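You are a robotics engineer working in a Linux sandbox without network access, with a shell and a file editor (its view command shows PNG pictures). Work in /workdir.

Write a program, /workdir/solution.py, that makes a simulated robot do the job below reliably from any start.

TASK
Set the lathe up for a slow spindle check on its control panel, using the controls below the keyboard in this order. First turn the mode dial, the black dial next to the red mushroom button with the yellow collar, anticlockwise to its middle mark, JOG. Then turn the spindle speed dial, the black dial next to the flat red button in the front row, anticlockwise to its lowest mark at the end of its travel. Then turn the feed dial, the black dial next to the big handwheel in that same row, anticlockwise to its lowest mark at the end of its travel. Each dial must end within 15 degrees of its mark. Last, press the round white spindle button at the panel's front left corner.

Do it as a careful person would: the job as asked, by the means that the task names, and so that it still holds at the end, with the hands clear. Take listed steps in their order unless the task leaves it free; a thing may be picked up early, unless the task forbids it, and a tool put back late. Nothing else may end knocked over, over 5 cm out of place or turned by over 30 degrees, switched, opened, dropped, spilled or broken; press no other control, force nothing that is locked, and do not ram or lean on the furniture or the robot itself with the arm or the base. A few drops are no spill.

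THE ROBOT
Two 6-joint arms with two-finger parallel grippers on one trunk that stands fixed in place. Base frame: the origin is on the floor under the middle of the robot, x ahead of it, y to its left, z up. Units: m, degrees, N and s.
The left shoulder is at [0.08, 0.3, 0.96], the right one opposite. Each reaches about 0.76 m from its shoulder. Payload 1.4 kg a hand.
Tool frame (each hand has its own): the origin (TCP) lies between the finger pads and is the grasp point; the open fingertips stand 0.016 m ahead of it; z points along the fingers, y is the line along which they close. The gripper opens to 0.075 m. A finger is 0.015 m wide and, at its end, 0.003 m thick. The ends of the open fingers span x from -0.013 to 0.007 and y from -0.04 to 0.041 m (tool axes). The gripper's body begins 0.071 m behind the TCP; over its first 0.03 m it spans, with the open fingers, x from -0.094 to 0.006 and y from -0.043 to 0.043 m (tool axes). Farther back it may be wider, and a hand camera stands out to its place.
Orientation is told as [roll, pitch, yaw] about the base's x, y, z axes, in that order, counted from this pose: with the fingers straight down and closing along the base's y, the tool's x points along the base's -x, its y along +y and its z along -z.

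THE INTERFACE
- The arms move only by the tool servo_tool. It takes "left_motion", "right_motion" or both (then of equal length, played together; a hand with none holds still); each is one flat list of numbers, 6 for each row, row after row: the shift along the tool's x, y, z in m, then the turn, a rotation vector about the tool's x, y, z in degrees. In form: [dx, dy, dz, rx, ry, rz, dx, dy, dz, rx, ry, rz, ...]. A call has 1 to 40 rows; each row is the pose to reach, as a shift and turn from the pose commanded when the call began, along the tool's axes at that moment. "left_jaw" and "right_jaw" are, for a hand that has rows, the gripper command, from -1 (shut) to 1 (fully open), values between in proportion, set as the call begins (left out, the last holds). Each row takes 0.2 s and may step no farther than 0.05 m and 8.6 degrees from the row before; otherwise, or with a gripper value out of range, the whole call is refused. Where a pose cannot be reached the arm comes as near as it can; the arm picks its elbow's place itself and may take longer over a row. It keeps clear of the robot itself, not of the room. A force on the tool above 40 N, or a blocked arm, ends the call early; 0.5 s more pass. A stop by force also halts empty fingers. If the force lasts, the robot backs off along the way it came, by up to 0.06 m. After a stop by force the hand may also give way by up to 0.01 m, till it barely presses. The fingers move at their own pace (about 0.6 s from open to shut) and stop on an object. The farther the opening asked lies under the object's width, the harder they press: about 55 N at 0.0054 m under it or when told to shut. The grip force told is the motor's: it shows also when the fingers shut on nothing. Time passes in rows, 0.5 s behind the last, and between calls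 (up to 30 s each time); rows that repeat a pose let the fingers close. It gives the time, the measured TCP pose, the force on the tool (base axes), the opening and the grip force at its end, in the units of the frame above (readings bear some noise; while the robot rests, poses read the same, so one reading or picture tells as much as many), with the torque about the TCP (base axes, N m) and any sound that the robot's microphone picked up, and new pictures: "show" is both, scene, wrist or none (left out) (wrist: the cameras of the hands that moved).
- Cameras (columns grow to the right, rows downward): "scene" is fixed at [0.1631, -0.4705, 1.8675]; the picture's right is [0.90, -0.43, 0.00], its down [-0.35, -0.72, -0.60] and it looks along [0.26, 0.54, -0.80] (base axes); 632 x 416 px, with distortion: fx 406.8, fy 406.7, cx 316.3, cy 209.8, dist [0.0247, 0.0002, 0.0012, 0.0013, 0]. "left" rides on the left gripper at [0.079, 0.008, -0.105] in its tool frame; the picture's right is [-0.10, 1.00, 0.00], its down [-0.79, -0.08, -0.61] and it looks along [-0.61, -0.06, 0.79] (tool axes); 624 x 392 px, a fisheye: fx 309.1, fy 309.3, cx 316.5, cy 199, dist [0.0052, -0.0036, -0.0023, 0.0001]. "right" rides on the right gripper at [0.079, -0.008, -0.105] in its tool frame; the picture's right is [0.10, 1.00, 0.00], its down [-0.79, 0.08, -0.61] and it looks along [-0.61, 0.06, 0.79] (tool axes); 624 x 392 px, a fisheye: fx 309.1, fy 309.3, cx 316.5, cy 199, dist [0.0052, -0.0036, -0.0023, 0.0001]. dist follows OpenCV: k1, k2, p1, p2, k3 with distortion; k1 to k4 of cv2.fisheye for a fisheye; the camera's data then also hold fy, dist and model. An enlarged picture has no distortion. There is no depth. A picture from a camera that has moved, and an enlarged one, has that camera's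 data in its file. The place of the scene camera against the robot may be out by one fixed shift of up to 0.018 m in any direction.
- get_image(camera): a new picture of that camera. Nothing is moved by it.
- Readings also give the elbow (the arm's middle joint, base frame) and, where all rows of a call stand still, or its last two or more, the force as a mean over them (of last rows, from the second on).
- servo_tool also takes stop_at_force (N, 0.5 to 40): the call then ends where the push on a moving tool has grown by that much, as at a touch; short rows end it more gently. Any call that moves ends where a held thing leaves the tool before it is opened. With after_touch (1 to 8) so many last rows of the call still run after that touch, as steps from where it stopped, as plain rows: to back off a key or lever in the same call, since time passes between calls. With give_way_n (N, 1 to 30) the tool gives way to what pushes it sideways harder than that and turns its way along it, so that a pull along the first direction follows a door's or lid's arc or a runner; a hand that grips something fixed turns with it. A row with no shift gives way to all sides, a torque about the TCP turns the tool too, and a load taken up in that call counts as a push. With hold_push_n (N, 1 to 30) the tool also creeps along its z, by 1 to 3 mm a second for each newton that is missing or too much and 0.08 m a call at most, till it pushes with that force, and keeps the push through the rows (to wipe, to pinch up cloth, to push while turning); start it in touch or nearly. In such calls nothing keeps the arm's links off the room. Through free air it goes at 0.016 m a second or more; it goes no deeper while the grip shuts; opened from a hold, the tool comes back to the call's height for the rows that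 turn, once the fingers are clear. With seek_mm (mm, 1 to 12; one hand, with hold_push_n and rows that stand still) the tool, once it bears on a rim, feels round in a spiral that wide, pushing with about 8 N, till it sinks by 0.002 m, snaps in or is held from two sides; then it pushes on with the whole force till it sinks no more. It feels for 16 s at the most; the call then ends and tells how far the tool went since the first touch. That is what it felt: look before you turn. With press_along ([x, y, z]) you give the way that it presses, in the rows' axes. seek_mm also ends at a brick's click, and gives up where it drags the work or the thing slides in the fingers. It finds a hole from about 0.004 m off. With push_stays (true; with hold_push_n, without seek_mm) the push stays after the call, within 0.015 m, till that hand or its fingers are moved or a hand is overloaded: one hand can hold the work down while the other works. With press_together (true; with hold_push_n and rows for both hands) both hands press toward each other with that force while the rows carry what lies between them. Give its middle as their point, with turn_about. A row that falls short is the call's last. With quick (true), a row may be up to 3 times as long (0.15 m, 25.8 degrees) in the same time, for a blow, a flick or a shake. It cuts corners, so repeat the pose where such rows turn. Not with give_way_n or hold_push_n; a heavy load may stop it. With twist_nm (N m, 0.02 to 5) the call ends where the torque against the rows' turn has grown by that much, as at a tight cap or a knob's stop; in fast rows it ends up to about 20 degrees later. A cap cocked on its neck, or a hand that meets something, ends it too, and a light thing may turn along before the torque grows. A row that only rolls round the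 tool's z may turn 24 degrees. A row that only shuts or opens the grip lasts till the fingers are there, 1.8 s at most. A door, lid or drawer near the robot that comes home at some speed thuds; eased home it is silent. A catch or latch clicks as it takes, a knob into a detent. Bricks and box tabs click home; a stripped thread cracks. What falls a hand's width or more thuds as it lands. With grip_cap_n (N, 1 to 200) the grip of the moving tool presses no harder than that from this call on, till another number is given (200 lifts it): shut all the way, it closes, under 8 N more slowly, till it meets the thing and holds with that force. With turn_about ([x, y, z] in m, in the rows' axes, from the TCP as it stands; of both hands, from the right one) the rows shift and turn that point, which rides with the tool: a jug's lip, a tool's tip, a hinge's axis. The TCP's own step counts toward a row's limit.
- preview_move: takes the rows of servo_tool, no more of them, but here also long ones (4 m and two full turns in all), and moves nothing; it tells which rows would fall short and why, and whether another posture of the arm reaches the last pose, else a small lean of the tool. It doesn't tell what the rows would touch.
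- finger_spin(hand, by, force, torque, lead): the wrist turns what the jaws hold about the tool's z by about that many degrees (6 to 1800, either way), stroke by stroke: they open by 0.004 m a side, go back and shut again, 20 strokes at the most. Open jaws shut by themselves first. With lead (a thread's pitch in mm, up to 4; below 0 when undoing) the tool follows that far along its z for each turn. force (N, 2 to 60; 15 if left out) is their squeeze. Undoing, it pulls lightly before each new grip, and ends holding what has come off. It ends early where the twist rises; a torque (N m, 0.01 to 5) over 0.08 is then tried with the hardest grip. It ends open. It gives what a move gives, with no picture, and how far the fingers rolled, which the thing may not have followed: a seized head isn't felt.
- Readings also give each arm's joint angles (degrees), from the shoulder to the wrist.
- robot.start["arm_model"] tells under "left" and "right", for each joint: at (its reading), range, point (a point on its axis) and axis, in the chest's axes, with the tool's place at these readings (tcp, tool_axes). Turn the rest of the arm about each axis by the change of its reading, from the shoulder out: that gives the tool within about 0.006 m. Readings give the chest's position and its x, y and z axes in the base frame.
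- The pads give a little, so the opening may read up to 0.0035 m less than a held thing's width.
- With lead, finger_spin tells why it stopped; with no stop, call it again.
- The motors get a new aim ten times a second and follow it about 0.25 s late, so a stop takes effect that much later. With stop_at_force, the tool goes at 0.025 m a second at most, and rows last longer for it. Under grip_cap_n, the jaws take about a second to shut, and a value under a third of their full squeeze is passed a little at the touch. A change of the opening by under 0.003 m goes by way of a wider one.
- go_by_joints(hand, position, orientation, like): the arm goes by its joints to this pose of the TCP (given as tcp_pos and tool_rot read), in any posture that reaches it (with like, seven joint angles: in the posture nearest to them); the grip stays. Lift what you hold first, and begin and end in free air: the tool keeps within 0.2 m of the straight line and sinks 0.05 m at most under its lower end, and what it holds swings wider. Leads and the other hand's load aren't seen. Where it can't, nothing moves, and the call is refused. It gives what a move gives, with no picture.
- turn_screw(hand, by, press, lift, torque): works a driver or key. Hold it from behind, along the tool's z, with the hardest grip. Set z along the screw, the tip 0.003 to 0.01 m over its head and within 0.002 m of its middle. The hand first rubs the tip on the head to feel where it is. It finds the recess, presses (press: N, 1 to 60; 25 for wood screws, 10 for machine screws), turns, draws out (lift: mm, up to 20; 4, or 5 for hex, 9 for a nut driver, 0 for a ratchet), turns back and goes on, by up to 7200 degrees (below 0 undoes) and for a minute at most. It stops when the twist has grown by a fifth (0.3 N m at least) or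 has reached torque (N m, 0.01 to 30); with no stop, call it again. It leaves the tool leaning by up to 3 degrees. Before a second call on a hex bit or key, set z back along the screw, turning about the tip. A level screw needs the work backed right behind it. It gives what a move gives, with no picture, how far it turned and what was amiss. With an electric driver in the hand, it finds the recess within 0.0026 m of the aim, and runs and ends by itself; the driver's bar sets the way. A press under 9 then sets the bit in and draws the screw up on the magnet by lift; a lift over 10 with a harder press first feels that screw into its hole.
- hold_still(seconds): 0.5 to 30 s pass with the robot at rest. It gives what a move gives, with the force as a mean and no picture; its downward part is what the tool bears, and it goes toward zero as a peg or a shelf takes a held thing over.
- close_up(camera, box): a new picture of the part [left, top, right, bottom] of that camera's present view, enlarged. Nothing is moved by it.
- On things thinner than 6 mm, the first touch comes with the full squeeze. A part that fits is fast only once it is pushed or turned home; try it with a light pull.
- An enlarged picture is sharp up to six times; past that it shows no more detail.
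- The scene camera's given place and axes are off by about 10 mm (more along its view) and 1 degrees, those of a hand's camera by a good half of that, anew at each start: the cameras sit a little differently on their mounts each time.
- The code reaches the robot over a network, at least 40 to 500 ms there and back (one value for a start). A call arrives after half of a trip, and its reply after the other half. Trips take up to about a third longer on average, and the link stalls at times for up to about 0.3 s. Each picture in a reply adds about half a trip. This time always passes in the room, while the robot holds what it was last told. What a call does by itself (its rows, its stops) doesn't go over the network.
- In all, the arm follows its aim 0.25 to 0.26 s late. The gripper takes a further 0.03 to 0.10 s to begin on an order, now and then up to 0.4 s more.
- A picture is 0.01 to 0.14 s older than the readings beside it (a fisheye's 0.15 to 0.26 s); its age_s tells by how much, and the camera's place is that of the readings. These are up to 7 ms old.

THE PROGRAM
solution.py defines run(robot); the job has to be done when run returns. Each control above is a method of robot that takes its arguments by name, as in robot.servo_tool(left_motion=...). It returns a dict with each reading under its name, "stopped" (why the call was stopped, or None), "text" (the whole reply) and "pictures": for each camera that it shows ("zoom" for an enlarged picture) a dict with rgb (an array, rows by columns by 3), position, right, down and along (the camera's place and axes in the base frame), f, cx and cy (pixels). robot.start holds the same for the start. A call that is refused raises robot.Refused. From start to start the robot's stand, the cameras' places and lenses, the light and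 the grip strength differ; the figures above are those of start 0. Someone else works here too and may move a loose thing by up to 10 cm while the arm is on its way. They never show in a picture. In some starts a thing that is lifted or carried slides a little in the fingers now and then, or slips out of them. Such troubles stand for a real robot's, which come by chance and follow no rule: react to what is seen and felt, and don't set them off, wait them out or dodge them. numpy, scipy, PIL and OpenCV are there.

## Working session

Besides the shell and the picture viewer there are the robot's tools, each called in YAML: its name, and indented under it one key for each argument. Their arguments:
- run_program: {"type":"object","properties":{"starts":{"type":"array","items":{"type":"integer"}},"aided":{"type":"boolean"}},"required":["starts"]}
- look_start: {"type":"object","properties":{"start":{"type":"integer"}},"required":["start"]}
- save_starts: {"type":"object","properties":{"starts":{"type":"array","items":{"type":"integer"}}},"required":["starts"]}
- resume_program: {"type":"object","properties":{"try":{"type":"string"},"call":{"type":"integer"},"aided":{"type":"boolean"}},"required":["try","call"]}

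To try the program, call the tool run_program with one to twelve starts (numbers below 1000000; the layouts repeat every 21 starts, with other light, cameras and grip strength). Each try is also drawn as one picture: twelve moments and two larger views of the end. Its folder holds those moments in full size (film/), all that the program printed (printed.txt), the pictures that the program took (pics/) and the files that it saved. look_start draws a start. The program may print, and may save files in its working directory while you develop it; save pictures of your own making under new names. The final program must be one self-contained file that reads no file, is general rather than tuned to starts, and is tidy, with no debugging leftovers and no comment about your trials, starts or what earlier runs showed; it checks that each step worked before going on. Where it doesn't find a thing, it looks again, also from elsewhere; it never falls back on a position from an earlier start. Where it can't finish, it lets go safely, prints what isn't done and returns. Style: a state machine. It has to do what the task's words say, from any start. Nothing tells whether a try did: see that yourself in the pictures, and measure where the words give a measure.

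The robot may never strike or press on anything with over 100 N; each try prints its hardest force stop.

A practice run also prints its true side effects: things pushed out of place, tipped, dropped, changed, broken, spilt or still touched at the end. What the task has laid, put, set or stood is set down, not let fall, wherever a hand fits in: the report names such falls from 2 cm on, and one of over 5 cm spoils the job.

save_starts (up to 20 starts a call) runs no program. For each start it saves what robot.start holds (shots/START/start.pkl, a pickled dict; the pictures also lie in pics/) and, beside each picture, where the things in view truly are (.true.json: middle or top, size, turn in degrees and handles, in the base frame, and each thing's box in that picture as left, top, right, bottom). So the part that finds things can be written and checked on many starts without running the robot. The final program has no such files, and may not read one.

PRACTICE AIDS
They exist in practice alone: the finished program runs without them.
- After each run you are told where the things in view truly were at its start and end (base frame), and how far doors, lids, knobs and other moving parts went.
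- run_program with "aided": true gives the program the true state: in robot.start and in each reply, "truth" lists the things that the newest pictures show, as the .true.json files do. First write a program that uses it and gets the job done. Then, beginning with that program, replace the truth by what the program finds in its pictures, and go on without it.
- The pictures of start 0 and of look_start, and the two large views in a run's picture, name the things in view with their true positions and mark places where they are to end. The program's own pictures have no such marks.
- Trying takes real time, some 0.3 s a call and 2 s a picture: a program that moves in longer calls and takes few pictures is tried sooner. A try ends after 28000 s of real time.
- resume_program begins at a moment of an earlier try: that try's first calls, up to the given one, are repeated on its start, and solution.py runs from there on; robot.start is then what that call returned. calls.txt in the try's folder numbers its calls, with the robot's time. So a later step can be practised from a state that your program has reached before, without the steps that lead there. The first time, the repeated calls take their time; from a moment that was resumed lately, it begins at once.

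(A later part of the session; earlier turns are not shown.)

```bash
cd /workdir/dev; ls; wc -l p*.py shim.py; cat p1_head.py p3_arm.py
```

```text
a.png
an2.py
an3.py
b.png
ba.pkl
ba.py
build.sh
e1.py
e2.py
e3.py
e4.py
e5.py
fing.pkl
kin.py
lib0.py
looks.pkl
m0.png
m1.png
m2.png
m3.png
mont.py
o1.py
o2.py
ortho.png
p1_head.py
p2_vision.py
p3_arm.py
p4_job.py
pics.py
pose14.npz
reach.py
shim.py
summ.py
t1.py
t2.py
t3.py
t4.py
t5.py
t6.py
t7.py
t8.py
t9.py
   63 p1_head.py
  346 p2_vision.py
  172 p3_arm.py
  374 p4_job.py
   22 pics.py
   52 shim.py
 1029 total
"""Set a lathe up for a slow spindle check: three dials, then the spindle button.

The control panel is found by matching a drawing of it to the camera pictures.
The panel frame has its origin at the foot of the mode dial, x to the operator's
right, y up the slope and z out of the face. Lengths are in metres, except in the
drawing (millimetres). Angles are in degrees; a dial's angle is counted clockwise
from its middle mark.
"""
import itertools

import cv2
import numpy as np
from scipy.ndimage import map_coordinates
from scipy.optimize import least_squares
from scipy.spatial.transform import Rotation

MM = 0.001
X, Y, Z = np.eye(3)


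# ---------------------------------------------------------------- poses

def pose(position=(0, 0, 0), axes=None):
    result = np.eye(4)
    result[:3, 3] = position
    if axes is not None:
        result[:3, :3] = Rotation.from_matrix(axes).as_matrix()
    return result


def turn(vector):
    """The pose that turns by a rotation vector."""
    result = np.eye(4)
    result[:3, :3] = Rotation.from_rotvec(vector, degrees=True).as_matrix()
    return result


def turn_of(transform):
    """The rotation vector of a pose."""
    return Rotation.from_matrix(transform[:3, :3]).as_rotvec(degrees=True)


def inverse(transform):
    return np.linalg.inv(transform)


def apply(transform, points):
    return np.asarray(points) @ transform[:3, :3].T + transform[:3, 3]


def between(first, last, share):
    """The pose a share of the way from one pose to another."""
    result = first @ turn(share * turn_of(inverse(first) @ last))
    result[:3, 3] = first[:3, 3] + share * (last[:3, 3] - first[:3, 3])
    return result


def gap(first, last):
    """Distance and angle between two poses."""
    step = inverse(first) @ last
    return np.linalg.norm(step[:3, 3]), np.linalg.norm(turn_of(step))




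# ---------------------------------------------------------------- the arms

SHOULDER, ELBOW, WRIST = 1, 2, 3
JOINT_STEP = np.array([2.5, 2.0, 2.5, 3.5, 4.0, 5.0])
ROW_SHIFT, ROW_TURN, MOST_ROWS = 0.02, 6.0, 40
FULL_OPENING = 0.075


class Trouble(Exception):
    """A step has not gone as planned."""


class Chain:
    """An arm's kinematics, for a stack of postures at once."""

    def __init__(self, start, side):
        model = start["arm_model"][side]
        moving = [i for i, (low, high) in enumerate(model["range"]) if high > low]
        chest = pose(start["chest position"], np.transpose(start["chest axes"]))
        self.rest = np.array(model["at"])[moving]
        self.low, self.high = np.array(model["range"])[moving].T
        self.points = apply(chest, model["point"])[moving]
        self.axes = np.array(model["axis"])[moving] @ chest[:3, :3].T
        self.axes /= np.linalg.norm(self.axes, axis=1)[:, None]
        self.tool = chest @ pose(model["tcp"], np.transpose(model["tool_axes"]))
        upper, lower = np.diff(self.points[SHOULDER:WRIST + 1], axis=0)
        self.straight = self.rest[ELBOW] - np.degrees(np.arctan2(np.cross(upper, lower) @ self.axes[ELBOW], upper @ lower))
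        self.low[ELBOW] = self.straight + 2

    def links(self, postures):
        """How each link has moved from where the model gives it."""
        moved = [np.eye(4)]
        for angles, point, axis in zip((np.atleast_2d(postures) - self.rest).T, self.points, self.axes):
            joint = np.tile(np.eye(4), (len(angles), 1, 1))
            joint[:, :3, :3] = Rotation.from_rotvec(angles[:, None] * axis, degrees=True).as_matrix()
            joint[:, :3, 3] = point - joint[:, :3, :3] @ point
            moved.append(moved[-1] @ joint)
        return np.stack(moved[1:], axis=1)

    def forward(self, postures):
        return self.links(postures)[:, -1] @ self.tool

    def solve(self, goals, seed):
        """The postures for these tool poses, and which of them are within reach."""
        goals = np.reshape(goals, (-1, 4, 4))
        postures = np.tile(np.clip(seed, self.low, self.high), (len(goals), 1))
        lever = 0.2
        for _ in range(40):
            links = self.links(postures)
            tools = links[:, -1] @ self.tool
            twists = Rotation.from_matrix(goals[:, :3, :3] @ tools[:, :3, :3].transpose(0, 2, 1)).as_rotvec()
            misses = np.c_[goals[:, :3, 3] - tools[:, :3, 3], lever * twists]
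            reached = np.linalg.norm(misses, axis=1) < 0.05 * MM
            if reached.all():
                break
            axes = np.einsum("njab,jb->nja", links[..., :3, :3], self.axes)
            points = np.einsum("njab,jb->nja", links[..., :3, :3], self.points) + links[..., :3, 3]
            rates = np.dstack([np.cross(axes, tools[:, None, :3, 3] - points), lever * axes])
            steps = np.linalg.solve(rates @ rates.transpose(0, 2, 1) + 1e-5 * np.eye(6), rates @ misses[..., None])
            steps = np.degrees(steps[..., 0])
            steps /= np.maximum(1, np.abs(steps).max(1, keepdims=True) / 15)
            postures = np.clip(postures + steps, self.low, self.high)
        return postures, reached


class Arm:
    """An arm, and what its camera has taught about where it truly is.

    The true posture is taken to be the read one plus fixed offsets. These offsets and the
    panel's pose are fitted to all the looks that the hand's camera has had at the panel.
    """

    def __init__(self, robot, side):
        self.robot, self.side = robot, side
        self.chain = Chain(robot.start, side)
        self.posture = self.chain.rest
        self.clicks = 0
        self.read(robot.start)
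        self.aim = self.posture
        self.tool_in_camera = inverse(View(robot.start["pictures"][side]).camera) @ self.tool
        self.calibrated = False
        self.panel = self.first_guess = np.eye(4)
        self.offsets = np.zeros(6)
        self.looks = []

    def read(self, reply):
        axes = Rotation.from_euler("xyz", reply[f"{self.side}_tool_rot"], degrees=True).as_matrix() * (-1, 1, -1)
        self.tool = pose(reply[f"{self.side}_tcp_pos"], axes)
        self.posture = self.chain.solve(self.tool, self.posture)[0][0]
        self.opening = reply[f"{self.side}_gripper_width"]
        self.force = np.array(reply[f"{self.side}_ft_force"])
        self.clicks += "click" in reply["text"]
        self.reply = reply

    def where(self):
        """The tool's true pose in the panel's frame."""
        return inverse(self.panel) @ self.chain.forward(self.posture + self.offsets)[0]

    def expect_panel(self, panel):
        if panel is not None:
            self.panel = self.first_guess = panel

    def learn(self, seen):
        """Take in the tool's pose in the panel's frame as the camera has just seen it."""
        self.looks.append((self.posture, seen))
        postures, seens = (np.array(part) for part in zip(*self.looks))
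        doubt = np.tile([2 * MM] * 3 + [0.5] * 3, (len(seens), 1))
        doubt[-1] /= 3
        leeway = np.array([15 * MM] * 3 + [1.0] * 3 + [2.0] * 3 + [3.0] * 3)

        def model(values):
            values = values * leeway
            return self.first_guess @ pose(values[:3]) @ turn(values[3:6]), values[6:]

        def errors(values):
            panel, offsets = model(values)
            misses = inverse(seens) @ inverse(panel) @ self.chain.forward(postures + offsets)
            twists = Rotation.from_matrix(misses[:, :3, :3]).as_rotvec(degrees=True)
            return np.append(np.c_[misses[:, :3, 3], twists] / doubt, values)

        self.panel, self.offsets = model(least_squares(errors, np.zeros(12), loss="soft_l1", f_scale=2).x)

    def bends(self, goals):
        """How far the elbow is from straight at these poses; 0 where they are out of reach."""
        postures, reached = self.chain.solve(self.panel @ goals, self.posture + self.offsets)
        read = postures - self.offsets
        reached &= ((read > self.chain.low + 3) & (read < self.chain.high - 3)).all(1)
        return reached * (np.minimum(postures, read)[:, ELBOW] - self.chain.straight)

    def send(self, aims, **options):
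        """Command these postures, one to a row."""
        for first in range(0, len(aims), MOST_ROWS):
            part = aims[first:first + MOST_ROWS]
            steps = inverse(self.chain.forward(self.aim)[0]) @ self.chain.forward(part)
            rows = [float(value) for step in steps for value in (*step[:3, 3], *turn_of(step))]
            self.read(self.robot.servo_tool(**{f"{self.side}_motion": rows}, **options))
            self.aim = part[-1]
            if self.reply["stopped"]:
                self.aim = self.posture
                raise Trouble(f"the {self.side} arm was stopped: {self.reply['stopped']}")

    def follow(self, goals, pace=1.0, keep_lead=False, **options):
        """Move in straight lines through poses in the panel's frame, with no joint going fast.

        The soft joints rest a little short of their aim. With keep_lead, that lead is kept,
        which makes a short move end where it should.
        """
        path = [self.where()]
        for goal in goals:
            distance, angle = gap(path[-1], goal)
            count = 1 + int(max(distance / (4 * MM), angle / 2))
            path.extend([between(path[-1], goal, (i + 1) / count) for i in range(count)])
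        postures, reached = self.chain.solve(self.panel @ np.array(path), self.posture + self.offsets)
        if not reached[1:].all():
            raise Trouble(f"the {self.side} arm can't reach there")
        lead = np.linspace(1, keep_lead, len(path))[:, None] * (self.aim - self.posture)
        aims = np.vstack([self.aim, (postures - self.offsets + lead)[1:]])
        tools = self.chain.forward(aims)
        effort = np.c_[np.abs(np.diff(aims, axis=0)) / JOINT_STEP,
                       np.array([gap(*pair) for pair in zip(tools, tools[1:])]) / (ROW_SHIFT, ROW_TURN)]
        clock = np.append(0, np.cumsum(effort.max(1) + 1e-6)) / pace
        times = np.linspace(0, clock[-1], 2 + int(clock[-1]))[1:]
        self.send(np.transpose([np.interp(times, clock, joint) for joint in aims.T]), **options)

    def wait(self, seconds, **options):
        self.send(np.tile(self.aim, (round(seconds / 0.2), 1)), **options)

    def jaws(self, opening):
        """The option that sets the jaws to this opening."""
        return {f"{self.side}_jaw": 2 * opening / FULL_OPENING - 1}
```

```bash
cd /workdir/dev; cat p4_job.py; cat shim.py
```

```text
# ---------------------------------------------------------------- how the hand goes at a control

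FINGERTIP = np.array([6.7, 0, 16]) * MM
UPRIGHT = pose(axes=np.c_[-Y, -X, -Z])
GRIP_HEIGHT, HOVER, SLANT = 16 * MM, 55 * MM, 0.64
LEANS = np.arange(30, 57, 2.0)
ROLLS = np.arange(-16, 17, 2.0)
SLIDES = np.array([4, 0, -4]) * MM
LEAST_BEND, EASY_BEND, LONGEST_STROKE = 12.0, 34.0, 75.0


def hand_pose(spot, height, angle, lean, roll=0.0, slide=0.0):
    """The tool with the lowest corner of its fingertips at a height over a spot (mm) of the face.

    It heads the way of a dial at this angle, is slid along that way, leans back against it
    and is rolled about it.
    """
    pads = 5 * MM * Z
    return (pose((*np.multiply(spot, MM), height)) @ turn(-angle * Z) @ pose(slide * Y + pads) @ turn(roll * Y)
            @ pose(-pads) @ turn(lean * X) @ UPRIGHT @ pose(-FINGERTIP))


def tip_of(tool):
    return apply(tool, FINGERTIP)


def angle_of(tool):
    """The angle of a dial whose blade lies flat between the jaws."""
    return np.degrees(np.arctan2(tool[1, 1], -tool[0, 1]))


def raised(tool, height):
    """The tool drawn up and back, on a slant that asks no more reach of the arm."""
    return pose(height * (Z - SLANT * heading(angle_of(tool)))) @ tool


def bearing(arm, spot):
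    """The way in the panel's face from an arm's shoulder to a spot (mm), as a dial's angle."""
    x, y = np.multiply(spot, MM) - apply(inverse(arm.panel), arm.chain.points[SHOULDER])[:2]
    return np.degrees(np.arctan2(x, y))


def parking_pose(arm, ahead=0.28, above=0.28, pitch=60):
    """A pose drawn back toward the arm's own shoulder, with the fingers pitched up from straight down."""
    return inverse(arm.panel) @ pose(arm.chain.points[SHOULDER] + ahead * X + above * Z) @ turn((180 - pitch) * Y)


def strain(bends, leans, rolls=0.0):
    """What speaks against a pose of the hand.

    The controls lie near the end of the arms' reach. Leaning the hand back gains reach, but
    brings its camera down toward the panel; rolling it gains reach, but skews the grip.
    """
    cost = (np.maximum(0, EASY_BEND - bends) / 9) ** 2 + (rolls / 8) ** 2
    cost += ((leans - 38) / 14) ** 2 + (np.maximum(0, leans - 50) / 5) ** 2
    return np.where(bends >= LEAST_BEND, cost, np.inf)


class Stroke:
    """The easiest way for an arm to turn a dial toward its mark, as far as one grip allows."""

    def __init__(self, arm, dial, first, mark):
        last = first + (mark - first) / (1 + abs(mark - first) // LONGEST_STROKE)
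        angles = np.linspace(first, last, 2 + int(abs(last - first) / 12))
        choices = list(itertools.product(LEANS, SLIDES, angles, ROLLS))
        shape = len(LEANS) * len(SLIDES), len(angles), len(ROLLS)
        tools = np.array([hand_pose(DIALS[dial], GRIP_HEIGHT, angle, lean, roll, slide)
                          for lean, slide, angle, roll in choices])
        leans, slides, _, rolls = np.transpose(choices)
        costs = strain(arm.bends(tools), leans, rolls) + ((slides - SLIDES[0]) / (6 * MM)) ** 2
        costs = costs.reshape(shape)
        worst_so_far = np.maximum.accumulate(costs.min(2), axis=1)
        count = max(2, np.isfinite(worst_so_far).sum(1).max())
        grip = worst_so_far[:, count - 1].argmin()
        self.arm = arm
        self.cost = worst_so_far[grip, count - 1] + 10 * (len(angles) - count)
        self.tools = tools.reshape(*shape, 4, 4)[grip, np.arange(count), costs[grip, :count].argmin(1)]


# ---------------------------------------------------------------- the job

DIAL_GOALS = {"mode": 0.0, "speed": -60.0, "feed": -60.0}
NEAR_ENOUGH, STILL_ALLOWED = 7.0, 12.0
STROKES_PER_DIAL, TROUBLES_ALLOWED = 7, 6
WIDE_BOX, FINGER_BOX = (110, 0, 520, 260), (170, 80, 460, 290)
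ASTRIDE, GRIP_FORCE = 30 * MM, 30.0
PRESS_STEP, PRESS_STEPS, PRESS_FORCE = 3 * MM, 14, 25.0


class Job:
    """The state machine. Each state is a method that returns the next state."""

    def __init__(self, robot):
        self.robot = robot
        self.finder = Finder()
        self.arms = [Arm(robot, side) for side in ("left", "right")]
        self.arms_up = False
        self.arm = self.panel = self.stroke = self.over_button = None
        self.angles = {}
        self.dials_left = list(DIAL_GOALS)
        self.strokes = dict.fromkeys(DIAL_GOALS, 0)
        self.troubles = 0
        self.pressed = False

    def run(self):
        state = self.find_panel
        while state:
            try:
                state = state()
            except (Trouble, self.robot.Refused) as trouble:
                print(f"Trouble in {state.__name__}: {trouble}.")
                self.troubles += 1
                state = self.recover if self.troubles <= TROUBLES_ALLOWED + 3 else None
        undone = [f"the {dial} dial is not set" for dial in self.dials_left]
        undone += ["the spindle button is not pressed"] * (not self.pressed)
        undone += ["a hand is still over the panel"] * (self.arm is not None)
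        print(f"Not done: {'; '.join(undone)}." if undone else "The lathe is set up for the spindle check.")

    # ------------------------------------------------------------ states

    def next_step(self):
        if self.pressed or self.troubles > TROUBLES_ALLOWED:
            return self.withdraw
        if not self.arms_up:
            return self.raise_arms
        if self.panel is None:
            return self.find_panel_again
        return self.check_dial if self.dials_left else self.check_all_dials

    def find_panel(self):
        self.panel = self.search_widely("scene")
        return self.next_step

    def raise_arms(self):
        for arm in self.arms:
            self.calibrate(arm)
            arm.follow([parking_pose(arm, 0.26, 0.08, 30), parking_pose(arm)])
            if gap(arm.where(), parking_pose(arm))[0] > 0.04:
                raise Trouble(f"the {arm.side} hand has not come up")
            self.calibrate(arm)
        self.arms_up = True
        for arm in self.arms:
            arm.expect_panel(self.panel)
        return self.next_step

    def find_panel_again(self):
        self.panel = self.search_widely("scene")
        for pitch, arm in itertools.product((60, 45), self.arms):
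            if self.panel is None:
                arm.follow([parking_pose(arm, pitch=pitch)])
                arm.wait(1.0)
                self.panel = self.search_widely(arm.side)
        if self.panel is None:
            raise Trouble("the panel is not to be seen")
        for arm in self.arms:
            arm.expect_panel(self.panel)
        return self.next_step

    def check_dial(self):
        dial = self.dials_left[0]
        error = abs(self.read_dial(dial) - DIAL_GOALS[dial])
        if error > NEAR_ENOUGH and self.strokes[dial] < STROKES_PER_DIAL:
            return self.approach_dial
        if error > STILL_ALLOWED:
            return self.withdraw
        print(f"The {dial} dial is at its mark, within {error:.0f} degrees.")
        self.dials_left.pop(0)
        return self.next_step

    def approach_dial(self):
        dial = self.dials_left[0]
        self.strokes[dial] += 1
        stroke = self.plan_stroke(self.arms, dial)
        arm = stroke.arm
        if arm is not self.arm:
            self.survey(arm, DIALS[dial])
            self.look(arm)
        # A look at either end of the stroke teaches where the hand will truly be along it.
        for tool in (stroke.tools[-1], stroke.tools[0]):
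            arm.follow([raised(tool, HOVER)], **arm.jaws(ASTRIDE))
            angle = read_pointer(*self.look(arm), dial)
            if angle is not None:
                self.angles[dial] = angle
        if abs(self.angles[dial] - DIAL_GOALS[dial]) <= NEAR_ENOUGH:
            return self.check_dial
        self.stroke = self.plan_stroke([arm], dial)
        return self.grip_dial

    def grip_dial(self):
        arm = self.arm
        self.come_down(arm, self.stroke.tools[0])
        arm.wait(1.4, grip_cap_n=GRIP_FORCE, **arm.jaws(0))
        if not 0.5 < arm.opening / (BLADE_WIDTH * MM) < 1.7:
            raise Trouble(f"the jaws don't hold the blade; they stand at {arm.opening / MM:.0f} mm")
        return self.turn_dial

    def turn_dial(self):
        self.angles.pop(self.dials_left[0])
        self.arm.follow(self.stroke.tools[1:], pace=0.8)
        return self.release_dial

    def release_dial(self):
        self.let_go(self.arm)
        return self.check_dial

    def check_all_dials(self):
        arm, _ = self.plan_press(self.arms)
        self.survey(arm, SPINDLE_BUTTON)
        self.dials_left = [dial for dial, goal in DIAL_GOALS.items() if abs(self.read_dial(dial) - goal) > STILL_ALLOWED]
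        return self.check_dial if self.dials_left else self.approach_button

    def approach_button(self):
        arm, tool = self.plan_press(self.arms)
        if arm is not self.arm:
            self.survey(arm, SPINDLE_BUTTON)
            self.look(arm)
        arm.follow([raised(tool, HOVER)], grip_cap_n=GRIP_FORCE, **arm.jaws(0))
        self.look(arm)
        _, self.over_button = self.plan_press([arm])
        return self.press_button

    def press_button(self):
        arm = self.arm
        clicks = arm.clicks
        try:
            self.come_down(arm, self.over_button)
            at_rest = arm.force
            for _ in range(PRESS_STEPS):
                last_step = arm.clicks > clicks
                arm.follow([pose(-PRESS_STEP * Z) @ arm.where()], keep_lead=True)
                if last_step or abs((arm.force - at_rest) @ arm.panel[:3, 2]) > PRESS_FORCE:
                    break
        finally:
            *spot, height = tip_of(arm.where()) / MM
            on_cap = np.linalg.norm(np.subtract(spot, SPINDLE_BUTTON)) < 9
            self.pressed = on_cap and (arm.clicks > clicks or height < BUTTON_TOP - 2)
        if not self.pressed:
            raise Trouble("the spindle button has not gone in")
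        print("The spindle button is pressed.")
        arm.follow([pose(0.01 * Z) @ arm.where(), raised(self.over_button, HOVER)], pace=0.8)
        return self.withdraw

    def recover(self):
        if self.arm:
            self.let_go(self.arm)
            self.park()
        return self.next_step

    def withdraw(self):
        self.park()

    # ------------------------------------------------------------ planning

    def plan_stroke(self, arms, dial):
        stroke = min((Stroke(arm, dial, self.angles[dial], DIAL_GOALS[dial]) for arm in arms), key=lambda s: s.cost)
        if np.isinf(stroke.cost):
            raise Trouble(f"the {dial} dial is out of reach")
        return stroke

    def plan_press(self, arms):
        """The arm that presses the button best, and its pose just over the cap."""
        options = []
        for arm in arms:
            way = bearing(arm, SPINDLE_BUTTON)
            tools = np.array([hand_pose(SPINDLE_BUTTON, (BUTTON_TOP + 6) * MM, way, lean) for lean in LEANS])
            options.extend(zip(strain(arm.bends(tools), LEANS), [arm] * len(tools), tools))
        cost, arm, tool = min(options, key=lambda option: option[0])
        if np.isinf(cost):
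            raise Trouble("the spindle button is out of reach")
        return arm, tool

    # ------------------------------------------------------------ moving

    def park(self):
        if self.arm:
            self.arm.follow([raised(self.arm.where(), 0.04), parking_pose(self.arm)])
            self.arm = None

    def survey(self, arm, spot, swing=0.0):
        """Bring a hand to where its camera sees a spot from well above; one arm works at a time."""
        if arm is not self.arm:
            self.park()
        self.arm = arm
        arm.follow([raised(hand_pose(spot, 0, bearing(arm, spot) + swing, 44, slide=-0.04), 0.12)])

    def come_down(self, arm, goal):
        """Lower the hand to a pose in steps, each of which makes up for the error left by the last."""
        arm.follow([raised(goal, HOVER), raised(goal, 0.04)])
        self.look(arm)
        for height in (28, 18, 10, 4, 0):
            arm.follow([raised(goal, height * MM)], pace=0.7, keep_lead=True)
        for _ in range(5):
            miss = (tip_of(arm.where()) - tip_of(goal)) / MM
            if abs(miss[2]) < 2.5 and np.linalg.norm(miss[:2]) < 4:
                return
            arm.follow([between(arm.where(), goal, 0.6)], pace=0.5, keep_lead=True)
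        if np.linalg.norm(tip_of(arm.where()) - tip_of(goal)) > 6 * MM:
            raise Trouble(f"the {arm.side} hand doesn't come to its place")

    def let_go(self, arm):
        """Take the strain off the arm, open the jaws and lift the hand clear of the controls."""
        arm.follow([arm.where()])
        arm.wait(0.8, **arm.jaws(max(ASTRIDE, min(arm.opening, FULL_OPENING))))
        arm.follow([raised(arm.where(), HOVER)], pace=0.8)

    # ------------------------------------------------------------ looking

    def close_up(self, camera, box):
        return View(self.robot.close_up(camera=camera, box=[int(edge) for edge in box])["pictures"]["zoom"])

    def search_widely(self, camera):
        """The panel's pose, looked for anywhere in front of the robot; None if it isn't seen."""
        height, width = self.robot.start["pictures"][camera]["rgb"].shape[:2]
        view = self.close_up(camera, (0, 0, width, height))
        levels = np.arange(0.95, 1.36, 0.025 if camera == "scene" else 0.0125)
        guesses = [inverse(view.camera) @ pose((0.65, 0, level)) @ turn((yaw - 90) * Z) @ turn(PANEL_SLOPE * X)
                   @ pose(-PANEL_MIDDLE) for level in levels for yaw in range(-40, 41, 4)]
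        fit = self.finder.find(view, guesses, 300, {})
        return view.camera @ fit.panel if fit.good else None

    def calibrate(self, arm):
        """Find where a hand's camera truly sits against its fingers."""
        if not arm.calibrated:
            tool = find_fingers(self.close_up(arm.side, FINGER_BOX), arm.tool_in_camera, arm.opening)
            if tool is not None:
                arm.tool_in_camera, arm.calibrated = tool, True

    def look(self, arm):
        """Find the panel with a hand's camera, and learn from it where the hand is."""
        arm.wait(0.6)
        view = self.close_up(arm.side, WIDE_BOX)
        expected = arm.tool_in_camera @ inverse(arm.where())
        fit = self.finder.refine(view, expected, self.angles) if arm.looks else Fit(expected)
        if not fit.good:
            guesses = [expected @ pose(PANEL_MIDDLE + height * MM * Z) @ turn(tilt) @ pose(-PANEL_MIDDLE)
                       for height in range(-45, 46, 15) for tilt in itertools.product((-4, 0, 4), repeat=3)]
            fit = self.finder.find(view, guesses, 70, self.angles)
        if not fit.good:
            raise Trouble(f"the {arm.side} camera doesn't see the panel")
        arm.learn(inverse(fit.panel) @ arm.tool_in_camera)
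        return view, fit.panel

    def read_from_scene(self, dial):
        scene = View(self.robot.start["pictures"]["scene"])
        centre = apply(inverse(scene.camera) @ self.panel, np.array([60, -10, 0]) * MM)
        spot, half = project(scene.lens, centre), np.array([0.15, 0.12]) * scene.lens[0, 0] / centre[2]
        low, high = np.maximum(spot - half, 0), np.minimum(spot + half, scene.size)
        if (high - low < half).any():
            return None
        view = self.close_up("scene", (*low, *high))
        fit = self.finder.refine(view, inverse(view.camera) @ self.panel, self.angles)
        return read_pointer(view, fit.panel, dial) if fit.good else None

    def read_dial(self, dial):
        """Read a dial from where the hand is, else with the scene camera, else from other places."""
        self.angles.pop(dial, None)
        angle = read_pointer(*self.look(self.arm), dial) if self.arm else None
        if angle is None:
            angle = self.read_from_scene(dial)
        for arm in sorted(self.arms, key=lambda arm: arm is not self.arm):
            for swing in (0, -15, 15):
                if angle is None:
                    self.survey(arm, DIALS[dial], swing)
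                    angle = read_pointer(*self.look(arm), dial)
        if angle is None:
            raise Trouble(f"the {dial} dial's pointer is not to be seen")
        self.angles[dial] = angle
        return angle


def run(robot):
    Job(robot).run()


import pickle as _pk, time as _tm
np.set_printoptions(suppress=True,linewidth=220,precision=1,floatmode='fixed')
_LOG=[]
_send,_learn,_init,_refine,_rp=Arm.send,Arm.learn,Stroke.__init__,Finder.refine,read_pointer
def _truth(r):
    return {t['name'].replace('spindle ','').replace(' dial',''):t.get('now') for t in r.get('truth',[]) if 'now' in t and t['name'] in('mode dial','spindle speed dial','feed dial','spindle button')}
def send(s,aims,**o):
    try: _send(s,aims,**o)
    finally:
        r=s.reply; w=s.where()
        extra=[l for l in r['text'].split('\n') if not l.startswith(('left_','right_','time','chest','left joints','right joints'))]
        print(f"{r['time']:.1f} {s.side[0]} n{len(aims)}",'tip',tip_of(w)/MM,'az %.1f'%angle_of(w),'elb %.0f'%s.posture[2],'lead',s.aim-s.posture,'F',s.force@s.panel[:3,:3],'Mz %.2f'%(np.array(r[s.side+'_moment'])@s.panel[:3,2]),'w %.1f'%(s.opening/MM),r[s.side+'_grasp_force'],*extra)
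def learn(s,seen):
    b=s.where(); _learn(s,seen)
    print('   LOOK seen',tip_of(seen)/MM,'surprise',(tip_of(seen)-tip_of(b))/MM,turn_of(seen@inverse(b)),'left',(tip_of(seen)-tip_of(s.where()))/MM,'off',s.offsets,'fit',_F[0].count,round(_F[0].share,2))
def init(s,arm,dial,a,b):
    t=_tm.process_time(); _init(s,arm,dial,a,b)
    if np.isfinite(s.cost):
        T=s.tools; print('   PLAN',arm.side,dial,'%.0f %.0f cost %.1f'%(a,angle_of(T[-1]),s.cost),'lean %.0f'%np.degrees(np.arcsin(T[0][:3,2]@heading(a))),'roll',np.degrees(np.arcsin(T[:,2,1])),'slide %.0f'%((tip_of(T[0])[:2]/MM-DIALS[dial])@heading(a)[:2]),'bend',arm.bends(T))
    else: print('   PLAN',arm.side,dial,'impossible')
_F=[None]
def refine(s,*a,**k):
    _F[0]=_refine(s,*a,**k); return _F[0]
def read_pointer(v,p,d):
    a=_rp(v,p,d); print('   POINTER',d,None if a is None else round(a,1),'cam',inverse(p)[:3,3]/MM); return a
Arm.send,Arm.learn,Stroke.__init__,Finder.refine=send,learn,init,refine
_cu=Job.close_up
def close_up(s,camera,box):
    r=s.robot.close_up(camera=camera,box=[int(e) for e in box]); t=_truth(r)
    if t and t!=getattr(s,'_t',None): print('   TRUTH',t); s._t=t
    return View(r['pictures']['zoom'])
Job.close_up=close_up

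_ff=find_fingers
def find_fingers(v,t,o):
    r=_ff(v,t,o); print('   FINGERS',None if r is None else (r[:3,3]-t[:3,3])/MM); return r
_cd=Job.come_down
def come_down(s,arm,goal):
    print('   GOAL',tip_of(goal)/MM); _cd(s,arm,goal); print('   MISS',(tip_of(arm.where())-tip_of(goal))/MM)
Job.come_down=come_down
_run=Job.run
def jrun(s):
    import builtins,io,contextlib
    buf=io.StringIO()
    try:
        with contextlib.redirect_stdout(buf): _run(s)
    finally:
        open('log.txt','w').write(buf.getvalue())
        print('\n'.join(l for l in buf.getvalue().split('\n') if l[:1].isalpha()))
Job.run=jrun
```

```bash
cd /workdir/dev; cat p2_vision.py
```

```text
# ---------------------------------------------------------------- the panel's drawing

PANEL_SLOPE = 25.0
PANEL_MIDDLE = np.array([98, 40, 0]) * MM
DIALS = {"mode": (0, 0), "speed": (52, -63), "feed": (120, -65)}
SMALL_DIALS = ((133, 5), (210, 5))
HANDWHEEL = (196, -58)
MUSHROOM = (-68, -8)
SPINDLE_BUTTON = (-70, -65)
BUTTON_TOP, SKIRT_TOP, BLADE_TOP = 6.5, 10.5, 26.0
BLADE_LENGTH, BLADE_WIDTH = 31.0, 10.0
POINTER = (5.0, 13.5)

BLACK, FACE, SILVER, STEEL = (12, 12, 12), (34, 34, 34), (190, 185, 190), (110, 108, 112)
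WHITE, ORANGE, RED, YELLOW = (225, 220, 218), (215, 155, 70), (185, 40, 38), (185, 140, 20)
BUTTONS = ((SPINDLE_BUTTON, 18, (170, 178, 160)), ((-10, -65), 18, RED), ((270, -18), 21, (135, 195, 145)))
FACE_EDGE = ((-125, 260), (-125, -62), (-122, -74), (-118, -82), (-112, -89), (-105, -94), (-95, -98),
             (-85, -100), (-30, -106), (0, -109), (40, -112), (98, -114))
KEY_ROWS = ("()/;,#=-0.", "PQCHLDE123", "MSTFIKR456", "ONGXZUW789")
KEY_BARS = {"=": ((0, 6, 14, 3), (0, -2, 14, 3)), "-": ((0, 5, 12.6, 6.2),), ".": ((0, 0, 8.4, 9.2),),
            ",": ((0, 4.5, 8.2, 9), (0.5, -4.5, 5.5, 9))}
RULES = ((-43, -31, 7), (17, -101, -51), (86, -101, -25), (175, 13, 33))
MARKS = (("EDIT", -29.7, 21.3, 13.8), ("JOG", 0.3, 31.8, 9.4), ("AUTO", 30.1, 21.3, 18.2),
         ("LOW", 30.5, -38.2, 15), ("HALF", 52.1, -31.1, 15.4), ("FULL", 73.6, -38.1, 14),
         ("SLOW", 98.6, -40.1, 18.4), ("NORMAL", 120.1, -33.1, 27), ("FAST", 141.6, -40.1, 14),
         ("FINE", 107.7, 21.9, 13), ("COARSE", 158.7, 21.9, 24.2), ("OFF", 184.7, 21.9, 11.4),
         ("ON", 235.8, 21.9, 10))
TITLES = (("STOP", -105.9, -8.1, 19.8), ("MODE", 39.1, -4.1, 23.4), ("SPINDLE", -65.9, -90.6, 31),
          ("HOLD", -10, -90.7, 22.4), ("SPEED", 52.1, -94.1, 22.2), ("FEED", 120.1, -96.2, 18.2),
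          ("STEP", 100.1, 0.9, 17), ("LAMP", 177.2, 0.9, 20.4), ("CYCLE", 270.3, -48.1, 24.6),
          ("START", 270.2, -58.1, 24.4), ("JOG", 196.2, -99.4, 12))
SHEET = (-135, 331, -128, 255)
SHEET_STEP = 0.25


def circle(centre, radius):
    angles = np.linspace(0, 2 * np.pi, 32, endpoint=False)
    return np.add(centre, radius * np.c_[np.cos(angles), np.sin(angles)])


def oblong(centre, width, length, angle=0.0):
    corners = np.array([(-1, -1), (1, -1), (1, 1), (-1, 1)]) * (width / 2, length / 2)
    return np.add(centre, corners @ turn(angle * Z)[:2, :2])


def heading(angle):
    """The direction in the panel's face in which a dial at this angle points."""
    return np.array([np.sin(np.radians(angle)), np.cos(np.radians(angle)), 0.0])


def fill(image, points, colour):
    cv2.fillPoly(image, [np.round(points * 16).astype(np.int32)], colour, cv2.LINE_8, 4)


def draw_sheet():
    """The flat print of the panel's face; the fourth channel marks what is drawn."""
    left, right, bottom, top = SHEET
    sheet = np.zeros((int((top - bottom) / SHEET_STEP), int((right - left) / SHEET_STEP), 4), np.uint8)

    def pixels(points):
        return (np.asarray(points, float) - (left, top)) * (1, -1) / SHEET_STEP

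    def write(text, centre, width, height, stroke, colour, stretch):
        ink = np.zeros((200, 120 * len(text)), np.uint8)
        cv2.putText(ink, text, (20, 140), cv2.FONT_HERSHEY_SIMPLEX, 4, 255, stroke)
        x, y, w, h = cv2.boundingRect(ink)
        width = width if stretch else min(width, height * w / h)
        size = round(width / SHEET_STEP), round(height / SHEET_STEP)
        ink = cv2.resize(ink[y:y + h, x:x + w], size, interpolation=cv2.INTER_AREA)
        x, y = np.round(pixels(centre) - np.subtract(size, 1) / 2).astype(int)
        sheet[y:y + size[1], x:x + size[0], :3][ink > 127] = colour

    edge = np.array(FACE_EDGE + tuple((196 - x, y) for x, y in FACE_EDGE[::-1]), float)
    cv2.polylines(sheet, [pixels(edge).astype(np.int32)], False, SILVER + (255,), int(18 / SHEET_STEP))
    fill(sheet, pixels(edge), FACE + (255,))
    fill(sheet, pixels(oblong((97.9, 144.6), 376.6, 205.2)), (58, 56, 62, 255))
    for row, signs in enumerate(KEY_ROWS):
        for column, sign in enumerate(signs):
            centre = np.array([-66.4 + 36.48 * column, 68.4 + 40 * row])
            for radius, colour in ((3.4, (175, 168, 172, 255)), (2.6, (82, 78, 86, 255))):
                rim = np.vstack([circle(corner, radius) for corner in oblong(centre, 25.5, 28.4)])
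                fill(sheet, cv2.convexHull(pixels(rim).astype(np.float32))[:, 0], colour)
            centre += (-0.45, 0.7)
            for x, y, width, height in KEY_BARS.get(sign, ()):
                fill(sheet, pixels(oblong(centre + (x, y), width, height)), WHITE + (255,))
            if sign not in KEY_BARS:
                write(sign, centre, 5 if sign in "()/;" else 14, 17.2, 17, WHITE, False)
    for x, low, high in RULES:
        fill(sheet, pixels(oblong((x, (low + high) / 2), 0.7, high - low)), SILVER + (255,))
    for words, height, colour in ((MARKS, 5.0, WHITE), (TITLES, 6.2, ORANGE)):
        for text, x, y, width in words:
            write(text, (x, y), width, height, 14, colour, True)
    return cv2.GaussianBlur(sheet, (0, 0), 0.8)


def controls(angles):
    """Each control as a stack of prisms: outline, bottom, top, side colour, top colour."""
    def knob(centre, radius):
        return [(circle(centre, radius), 0, 2.7, STEEL, SILVER),
                (circle(centre, radius - 4.3), 2.7, 2.7, BLACK, BLACK),
                (circle(centre, radius - 5), 2.7, SKIRT_TOP, BLACK, BLACK)]

    stacks = [knob(centre, 17) + [(circle(centre, 8), SKIRT_TOP, 25, BLACK, BLACK)] for centre in SMALL_DIALS]
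    for name, centre in DIALS.items():
        stacks.append(knob(centre, 21.5))
        if name in angles:
            blade = oblong(centre, BLADE_WIDTH, BLADE_LENGTH, angles[name])
            stacks[-1].append((blade, SKIRT_TOP, BLADE_TOP, BLACK, BLACK))
    for centre, radius, colour in BUTTONS:
        stacks.append([(circle(centre, radius), 0, 2.8, STEEL, SILVER),
                       (circle(centre, radius - 4.5), 2.8, BUTTON_TOP, tuple(0.6 * c for c in colour), colour)])
    stacks.append([(circle(HANDWHEEL, 33), 0, 3.8, STEEL, SILVER),
                   (circle(HANDWHEEL, 27), 3.8, 5, BLACK, BLACK),
                   (circle(HANDWHEEL, 21), 5, 20, BLACK, BLACK)])
    stacks.append([(circle(MUSHROOM, 21.5), 0, 4, (110, 80, 10), YELLOW),
                   (circle(MUSHROOM, 10), 4, 19, (70, 14, 12), RED),
                   (circle(MUSHROOM, 15), 19, 26, (110, 22, 20), RED),
                   (circle(MUSHROOM, 10), 26, 30, RED, RED)])
    return stacks


class Drawing:
    """Draws the panel as a camera would see it."""

    def __init__(self):
        self.sheet = draw_sheet()
        self.sheet_to_face = np.array([[SHEET_STEP * MM, 0, SHEET[0] * MM],
                                       [0, -SHEET_STEP * MM, SHEET[3] * MM], [0, 0, 1]])

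    def render(self, lens, panel, size, angles, fine=3):
        """The picture, and where it is known, for the panel's pose in the camera's frame."""
        lens = np.array([[fine, 0, (fine - 1) / 2], [0, fine, (fine - 1) / 2], [0, 0, 1]]) @ lens
        warp = lens @ panel[:3, [0, 1, 3]] @ self.sheet_to_face
        image = cv2.warpPerspective(self.sheet, warp, (size[0] * fine, size[1] * fine))
        a, b, c = np.linalg.inv(warp)[2]
        image[a * np.arange(image.shape[1])[None] + b * np.arange(image.shape[0])[:, None] + c <= 0] = 0
        eye = inverse(panel)[:3, 3] / MM
        for stack in sorted(controls(angles), key=lambda s: -np.linalg.norm(s[0][0].mean(0) - eye[:2])):
            for outline, bottom, top, side_colour, top_colour in stack:
                points = apply(panel, MM * np.vstack([np.c_[outline, np.full(len(outline), height)]
                                                      for height in (top, bottom)]))
                if points[:, 2].min() < 0.02:
                    continue
                spots = project(lens, points).astype(np.float32)
                fill(image, cv2.convexHull(spots)[:, 0], side_colour + (255,))
                if eye[2] > top:
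                    fill(image, spots[:len(outline)], top_colour + (255,))
        image = cv2.resize(image, size, interpolation=cv2.INTER_AREA)
        return image[..., :3].astype(np.float32), image[..., 3] > 250


# ---------------------------------------------------------------- seeing

def project(lens, points):
    spots = points @ lens.T
    return spots[..., :2] / spots[..., 2:]


def contrast(image, small, large):
    """Band-passed colours, evened out so that glare and shade count alike."""
    band = cv2.GaussianBlur(image, (0, 0), small) - cv2.GaussianBlur(image, (0, 0), large)
    power = cv2.GaussianBlur((band ** 2).mean(2), (0, 0), 2 * large)
    return band / np.sqrt(power + 9)[..., None]


class View:
    """A picture without distortion, and its camera as the robot tells it."""

    def __init__(self, picture):
        self.rgb = np.asarray(picture["rgb"], np.float32)
        self.size = self.rgb.shape[1::-1]
        self.lens = np.array([[picture["f"], 0, picture["cx"]], [0, picture["f"], picture["cy"]], [0, 0, 1]])
        self.camera = pose(picture["position"], np.c_[picture["right"], picture["down"], picture["along"]])

    def sample(self, image, points):
        """An image's values at points in the camera's frame; nan where they are out of view."""
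        spots = project(self.lens, points)
        return map_coordinates(image, [spots[..., 1], spots[..., 0]], order=1, cval=np.nan)

    def flatten(self, panel, bounds, step, height=0.0):
        """A plane over the panel's face seen square on, and where it is in the picture (mm)."""
        left, right, bottom, top = bounds
        xs, ys = np.meshgrid(np.arange(left, right, step), np.arange(top, bottom, -step))
        points = apply(panel, MM * np.dstack([xs, ys, np.full(xs.shape, height)]))
        ahead = points[..., 2] > 0.02
        spots = project(self.lens, np.where(ahead[..., None], points, Z)).astype(np.float32)
        seen = ahead & (spots > 0).all(2) & (spots < np.subtract(self.size, 1)).all(2)
        return cv2.remap(self.rgb, spots, None, cv2.INTER_LINEAR, borderMode=cv2.BORDER_REPLICATE), seen


class Fit:
    """The panel's pose in a camera's frame, and how well the picture bears it out."""

    def __init__(self, panel, count=0, share=0.0, spread=None):
        self.panel, self.count, self.share, self.spread = panel, count, share, spread

    @property
    def good(self):
        return self.count >= 20 and self.share >= 0.55


class Finder:
    """Finds the panel in a picture."""

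    COARSE = 3.0
    PATCH = 16

    def __init__(self):
        self.drawing = Drawing()
        left, right, bottom, top = SHEET
        focus = 1000 / self.COARSE
        lens = np.array([[10 * focus, 0, -left / self.COARSE], [0, 10 * focus, top / self.COARSE], [0, 0, 1]])
        size = int((right - left) / self.COARSE), int((top - bottom) / self.COARSE)
        image, known = self.drawing.render(lens, pose(10 * Z) @ turn(180 * X), size, {}, fine=6)
        known = cv2.erode(known.astype(np.uint8), np.ones((3, 3)), borderValue=0)
        self.pattern = contrast(image, 1.2, 4) * known[..., None]

    def search(self, view, guesses, margin, keep):
        """Slide each guessed pose in its own plane, by up to margin (mm); give the best ones."""
        bounds = np.add(SHEET, (-margin, margin, -margin, margin))
        found = []
        for guess in guesses:
            flat, seen = view.flatten(guess, bounds, self.COARSE)
            scores = cv2.matchTemplate(contrast(flat, 1.2, 4) * seen[..., None], self.pattern, cv2.TM_CCORR)
            _, score, _, (column, row) = cv2.minMaxLoc(scores)
            shift = (column * self.COARSE - margin) * X + (margin - row * self.COARSE) * Y
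            found.append((score, guess @ pose(shift * MM)))
        return [panel for _, panel in sorted(found, key=lambda item: -item[0])[:keep]]

    def match(self, view, panel, angles, reach):
        """Look for patches of the drawing within reach (pixels) of where the pose puts them."""
        image, known = self.drawing.render(view.lens, panel, view.size, angles)
        blur = max(1.0, reach / 7)
        image, picture = cv2.GaussianBlur(image, (0, 0), blur), cv2.GaussianBlur(view.rgb, (0, 0), 0.8 * blur)
        half = self.PATCH
        room = cv2.erode(known.astype(np.uint8), np.ones((half + 1, half + 1)))
        edge = half + reach + 1
        room[:edge], room[-edge:], room[:, :edge], room[:, -edge:] = 0, 0, 0, 0
        grey = image.mean(2)
        corners = cv2.goodFeaturesToTrack(grey, 300, 0.01, 13, mask=room, blockSize=11)
        corners = np.zeros((0, 2), int) if corners is None else corners[:, 0].astype(int)
        slopes = np.dstack(np.gradient(grey)[::-1])
        pairs = []
        for x, y in corners:
            patch = np.s_[y - half:y + half + 1, x - half:x + half + 1]
            window = picture[y - half - reach:y + half + reach + 1, x - half - reach:x + half + reach + 1]
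            scores = cv2.matchTemplate(window, image[patch], cv2.TM_CCOEFF_NORMED)
            _, score, _, (i, j) = cv2.minMaxLoc(scores)
            if score < 0.55 or not (0 < i < 2 * reach and 0 < j < 2 * reach):
                continue
            near = scores[j - 1:j + 2, i - 1:i + 2]
            slope = np.array([near[1, 2] - near[1, 0], near[2, 1] - near[0, 1]]) / 2
            skew = (near[2, 2] + near[0, 0] - near[0, 2] - near[2, 0]) / 4
            bend = np.array([[near[1, 0] + near[1, 2] - 2 * score, skew], [skew, near[0, 1] + near[2, 1] - 2 * score]])
            nudge = np.clip(-np.linalg.solve(bend - 1e-4 * np.eye(2), slope), -1, 1)
            texture = slopes[patch].reshape(-1, 2)
            texture = texture.T @ texture
            weight = np.linalg.cholesky(texture / np.trace(texture) + 1e-3 * np.eye(2)).T * np.sqrt(2) * score
            pairs.append(((x, y), (x + i - reach + nudge[0], y + j - reach + nudge[1]), weight))
        return pairs, len(corners)

    def refine(self, view, panel, angles, reaches=(14, 7, 4, 4)):
        fit = Fit(panel)
        for reach in reaches:
            pairs, tried = self.match(view, panel, angles, reach)
            if len(pairs) < 12:
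                return Fit(panel)
            drawn, seen, weights = (np.array(part, float) for part in zip(*pairs))
            camera = inverse(panel)
            rays = np.c_[drawn, np.ones(len(drawn))] @ np.linalg.inv(view.lens).T @ camera[:3, :3].T
            depths = -camera[2, 3] / np.minimum(rays[:, 2], -1e-3)
            points = apply(panel, camera[:3, 3] + rays * np.minimum(depths, 3.0)[:, None])
            pivot = pose(np.median(points, axis=0))

            def change(values):
                return pivot @ pose(values[:3] * MM) @ turn(values[3:]) @ inverse(pivot)

            def errors(values):
                misses = project(view.lens, apply(change(values), points)) - seen
                return np.einsum("nij,nj->ni", weights, misses).ravel()

            values = np.zeros(6)
            for scale in (reach / 3, max(0.5, reach / 10)):
                values = least_squares(errors, values, loss="cauchy", f_scale=scale, max_nfev=30).x
            panel = change(values) @ panel
            misses = np.linalg.norm(errors(values).reshape(-1, 2), axis=1)
            count = int((misses < 1.2).sum())
            fit = Fit(panel, count, count / tried, np.median(misses))
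        return fit

    def find(self, view, guesses, margin, angles):
        fits = []
        for panel in self.search(view, guesses, margin, keep=4):
            fits.append(self.refine(view, panel, angles))
            if fits[-1].good and fits[-1].share > 0.6:
                break
        return max(fits, key=lambda fit: fit.count)




def read_pointer(view, panel, dial):
    """The angle of the white pointer on a dial's blade, or None where it isn't plain to see."""
    angles = np.arange(-90.0, 91.0)
    along, across = (np.array([heading(angle + more) for angle in angles])[:, None] for more in (0, 90))
    line = np.append(DIALS[dial], BLADE_TOP) + np.linspace(*POINTER, 9)[:, None] * along
    white = view.rgb.min(2)
    middle, left, right = (view.sample(white, apply(panel, MM * (line + side * across))) for side in (0, -3, 3))
    stripe = np.nan_to_num((middle - np.maximum(left, right)) / (middle + 20), nan=-1)
    scores = np.sort(stripe, axis=1)[:, :5].mean(1)
    best = scores.argmax()
    near = np.abs(angles - angles[best]) <= 15
    if scores[best] < 0.2 or scores[~near].max() > 0.5 * scores[best]:
        return None
    return np.average(angles[near], weights=np.maximum(scores[near] - 0.5 * scores[best], 0))


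FINGER_OUTLINE = np.array([(-33.9, 0, -23), (-4.9, 0, 16.3), (6.7, 0, 16), (7, 2.8, 16.5), (9.8, 6, -14),
                           (12.3, 10.6, -32)]) * MM


def find_fingers(view, tool, opening):
    """Put right the tool's pose in its camera's frame by the fingers' outline; None if they aren't seen."""
    points, ahead = [], []
    for side in (-1, 1):
        corners = apply(tool, (FINGER_OUTLINE + Y * opening / 2) * (1, side, 1))
        for first, last, count in zip(corners, corners[1:], (14, 6, 2, 14, 10)):
            points.extend(first + (last - first) * (i + 0.5) / count for i in range(count))
            ahead.extend([last] * count)
    points = np.array(points)
    edges = project(view.lens, np.array(ahead)) - project(view.lens, points)
    normals = edges[:, ::-1] * (1, -1) / np.linalg.norm(edges, axis=1)[:, None]

    def best_shift(around, reach, step, blur, rate):
        steps = np.arange(-reach, reach + step / 2, step) * MM
        shifts = around + np.array(list(itertools.product(steps, repeat=3)))
        down, right = np.gradient(cv2.GaussianBlur(np.sqrt(view.rgb), (0, 0), blur), axis=(0, 1))
        xx, xy, yy = (np.nan_to_num(view.sample(product.sum(2), points + shifts[:, None]))
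                      for product in (right * right, right * down, down * down))
        across = xx * normals[:, 0] ** 2 + 2 * xy * normals.prod(1) + yy * normals[:, 1] ** 2
        scores = rate(np.maximum(across, 0), xx + yy).mean(1)
        return shifts[scores.argmax()], scores.max()

    shift, score = best_shift(np.zeros(3), 20, 1.25, 3.0, lambda across, total: (2 * across - total) / (total + 0.004))
    shift, _ = best_shift(shift, 3, 0.25, 1.5, lambda across, total: across ** 0.25)
    return pose(shift) @ tool if score > 0.6 else None
```

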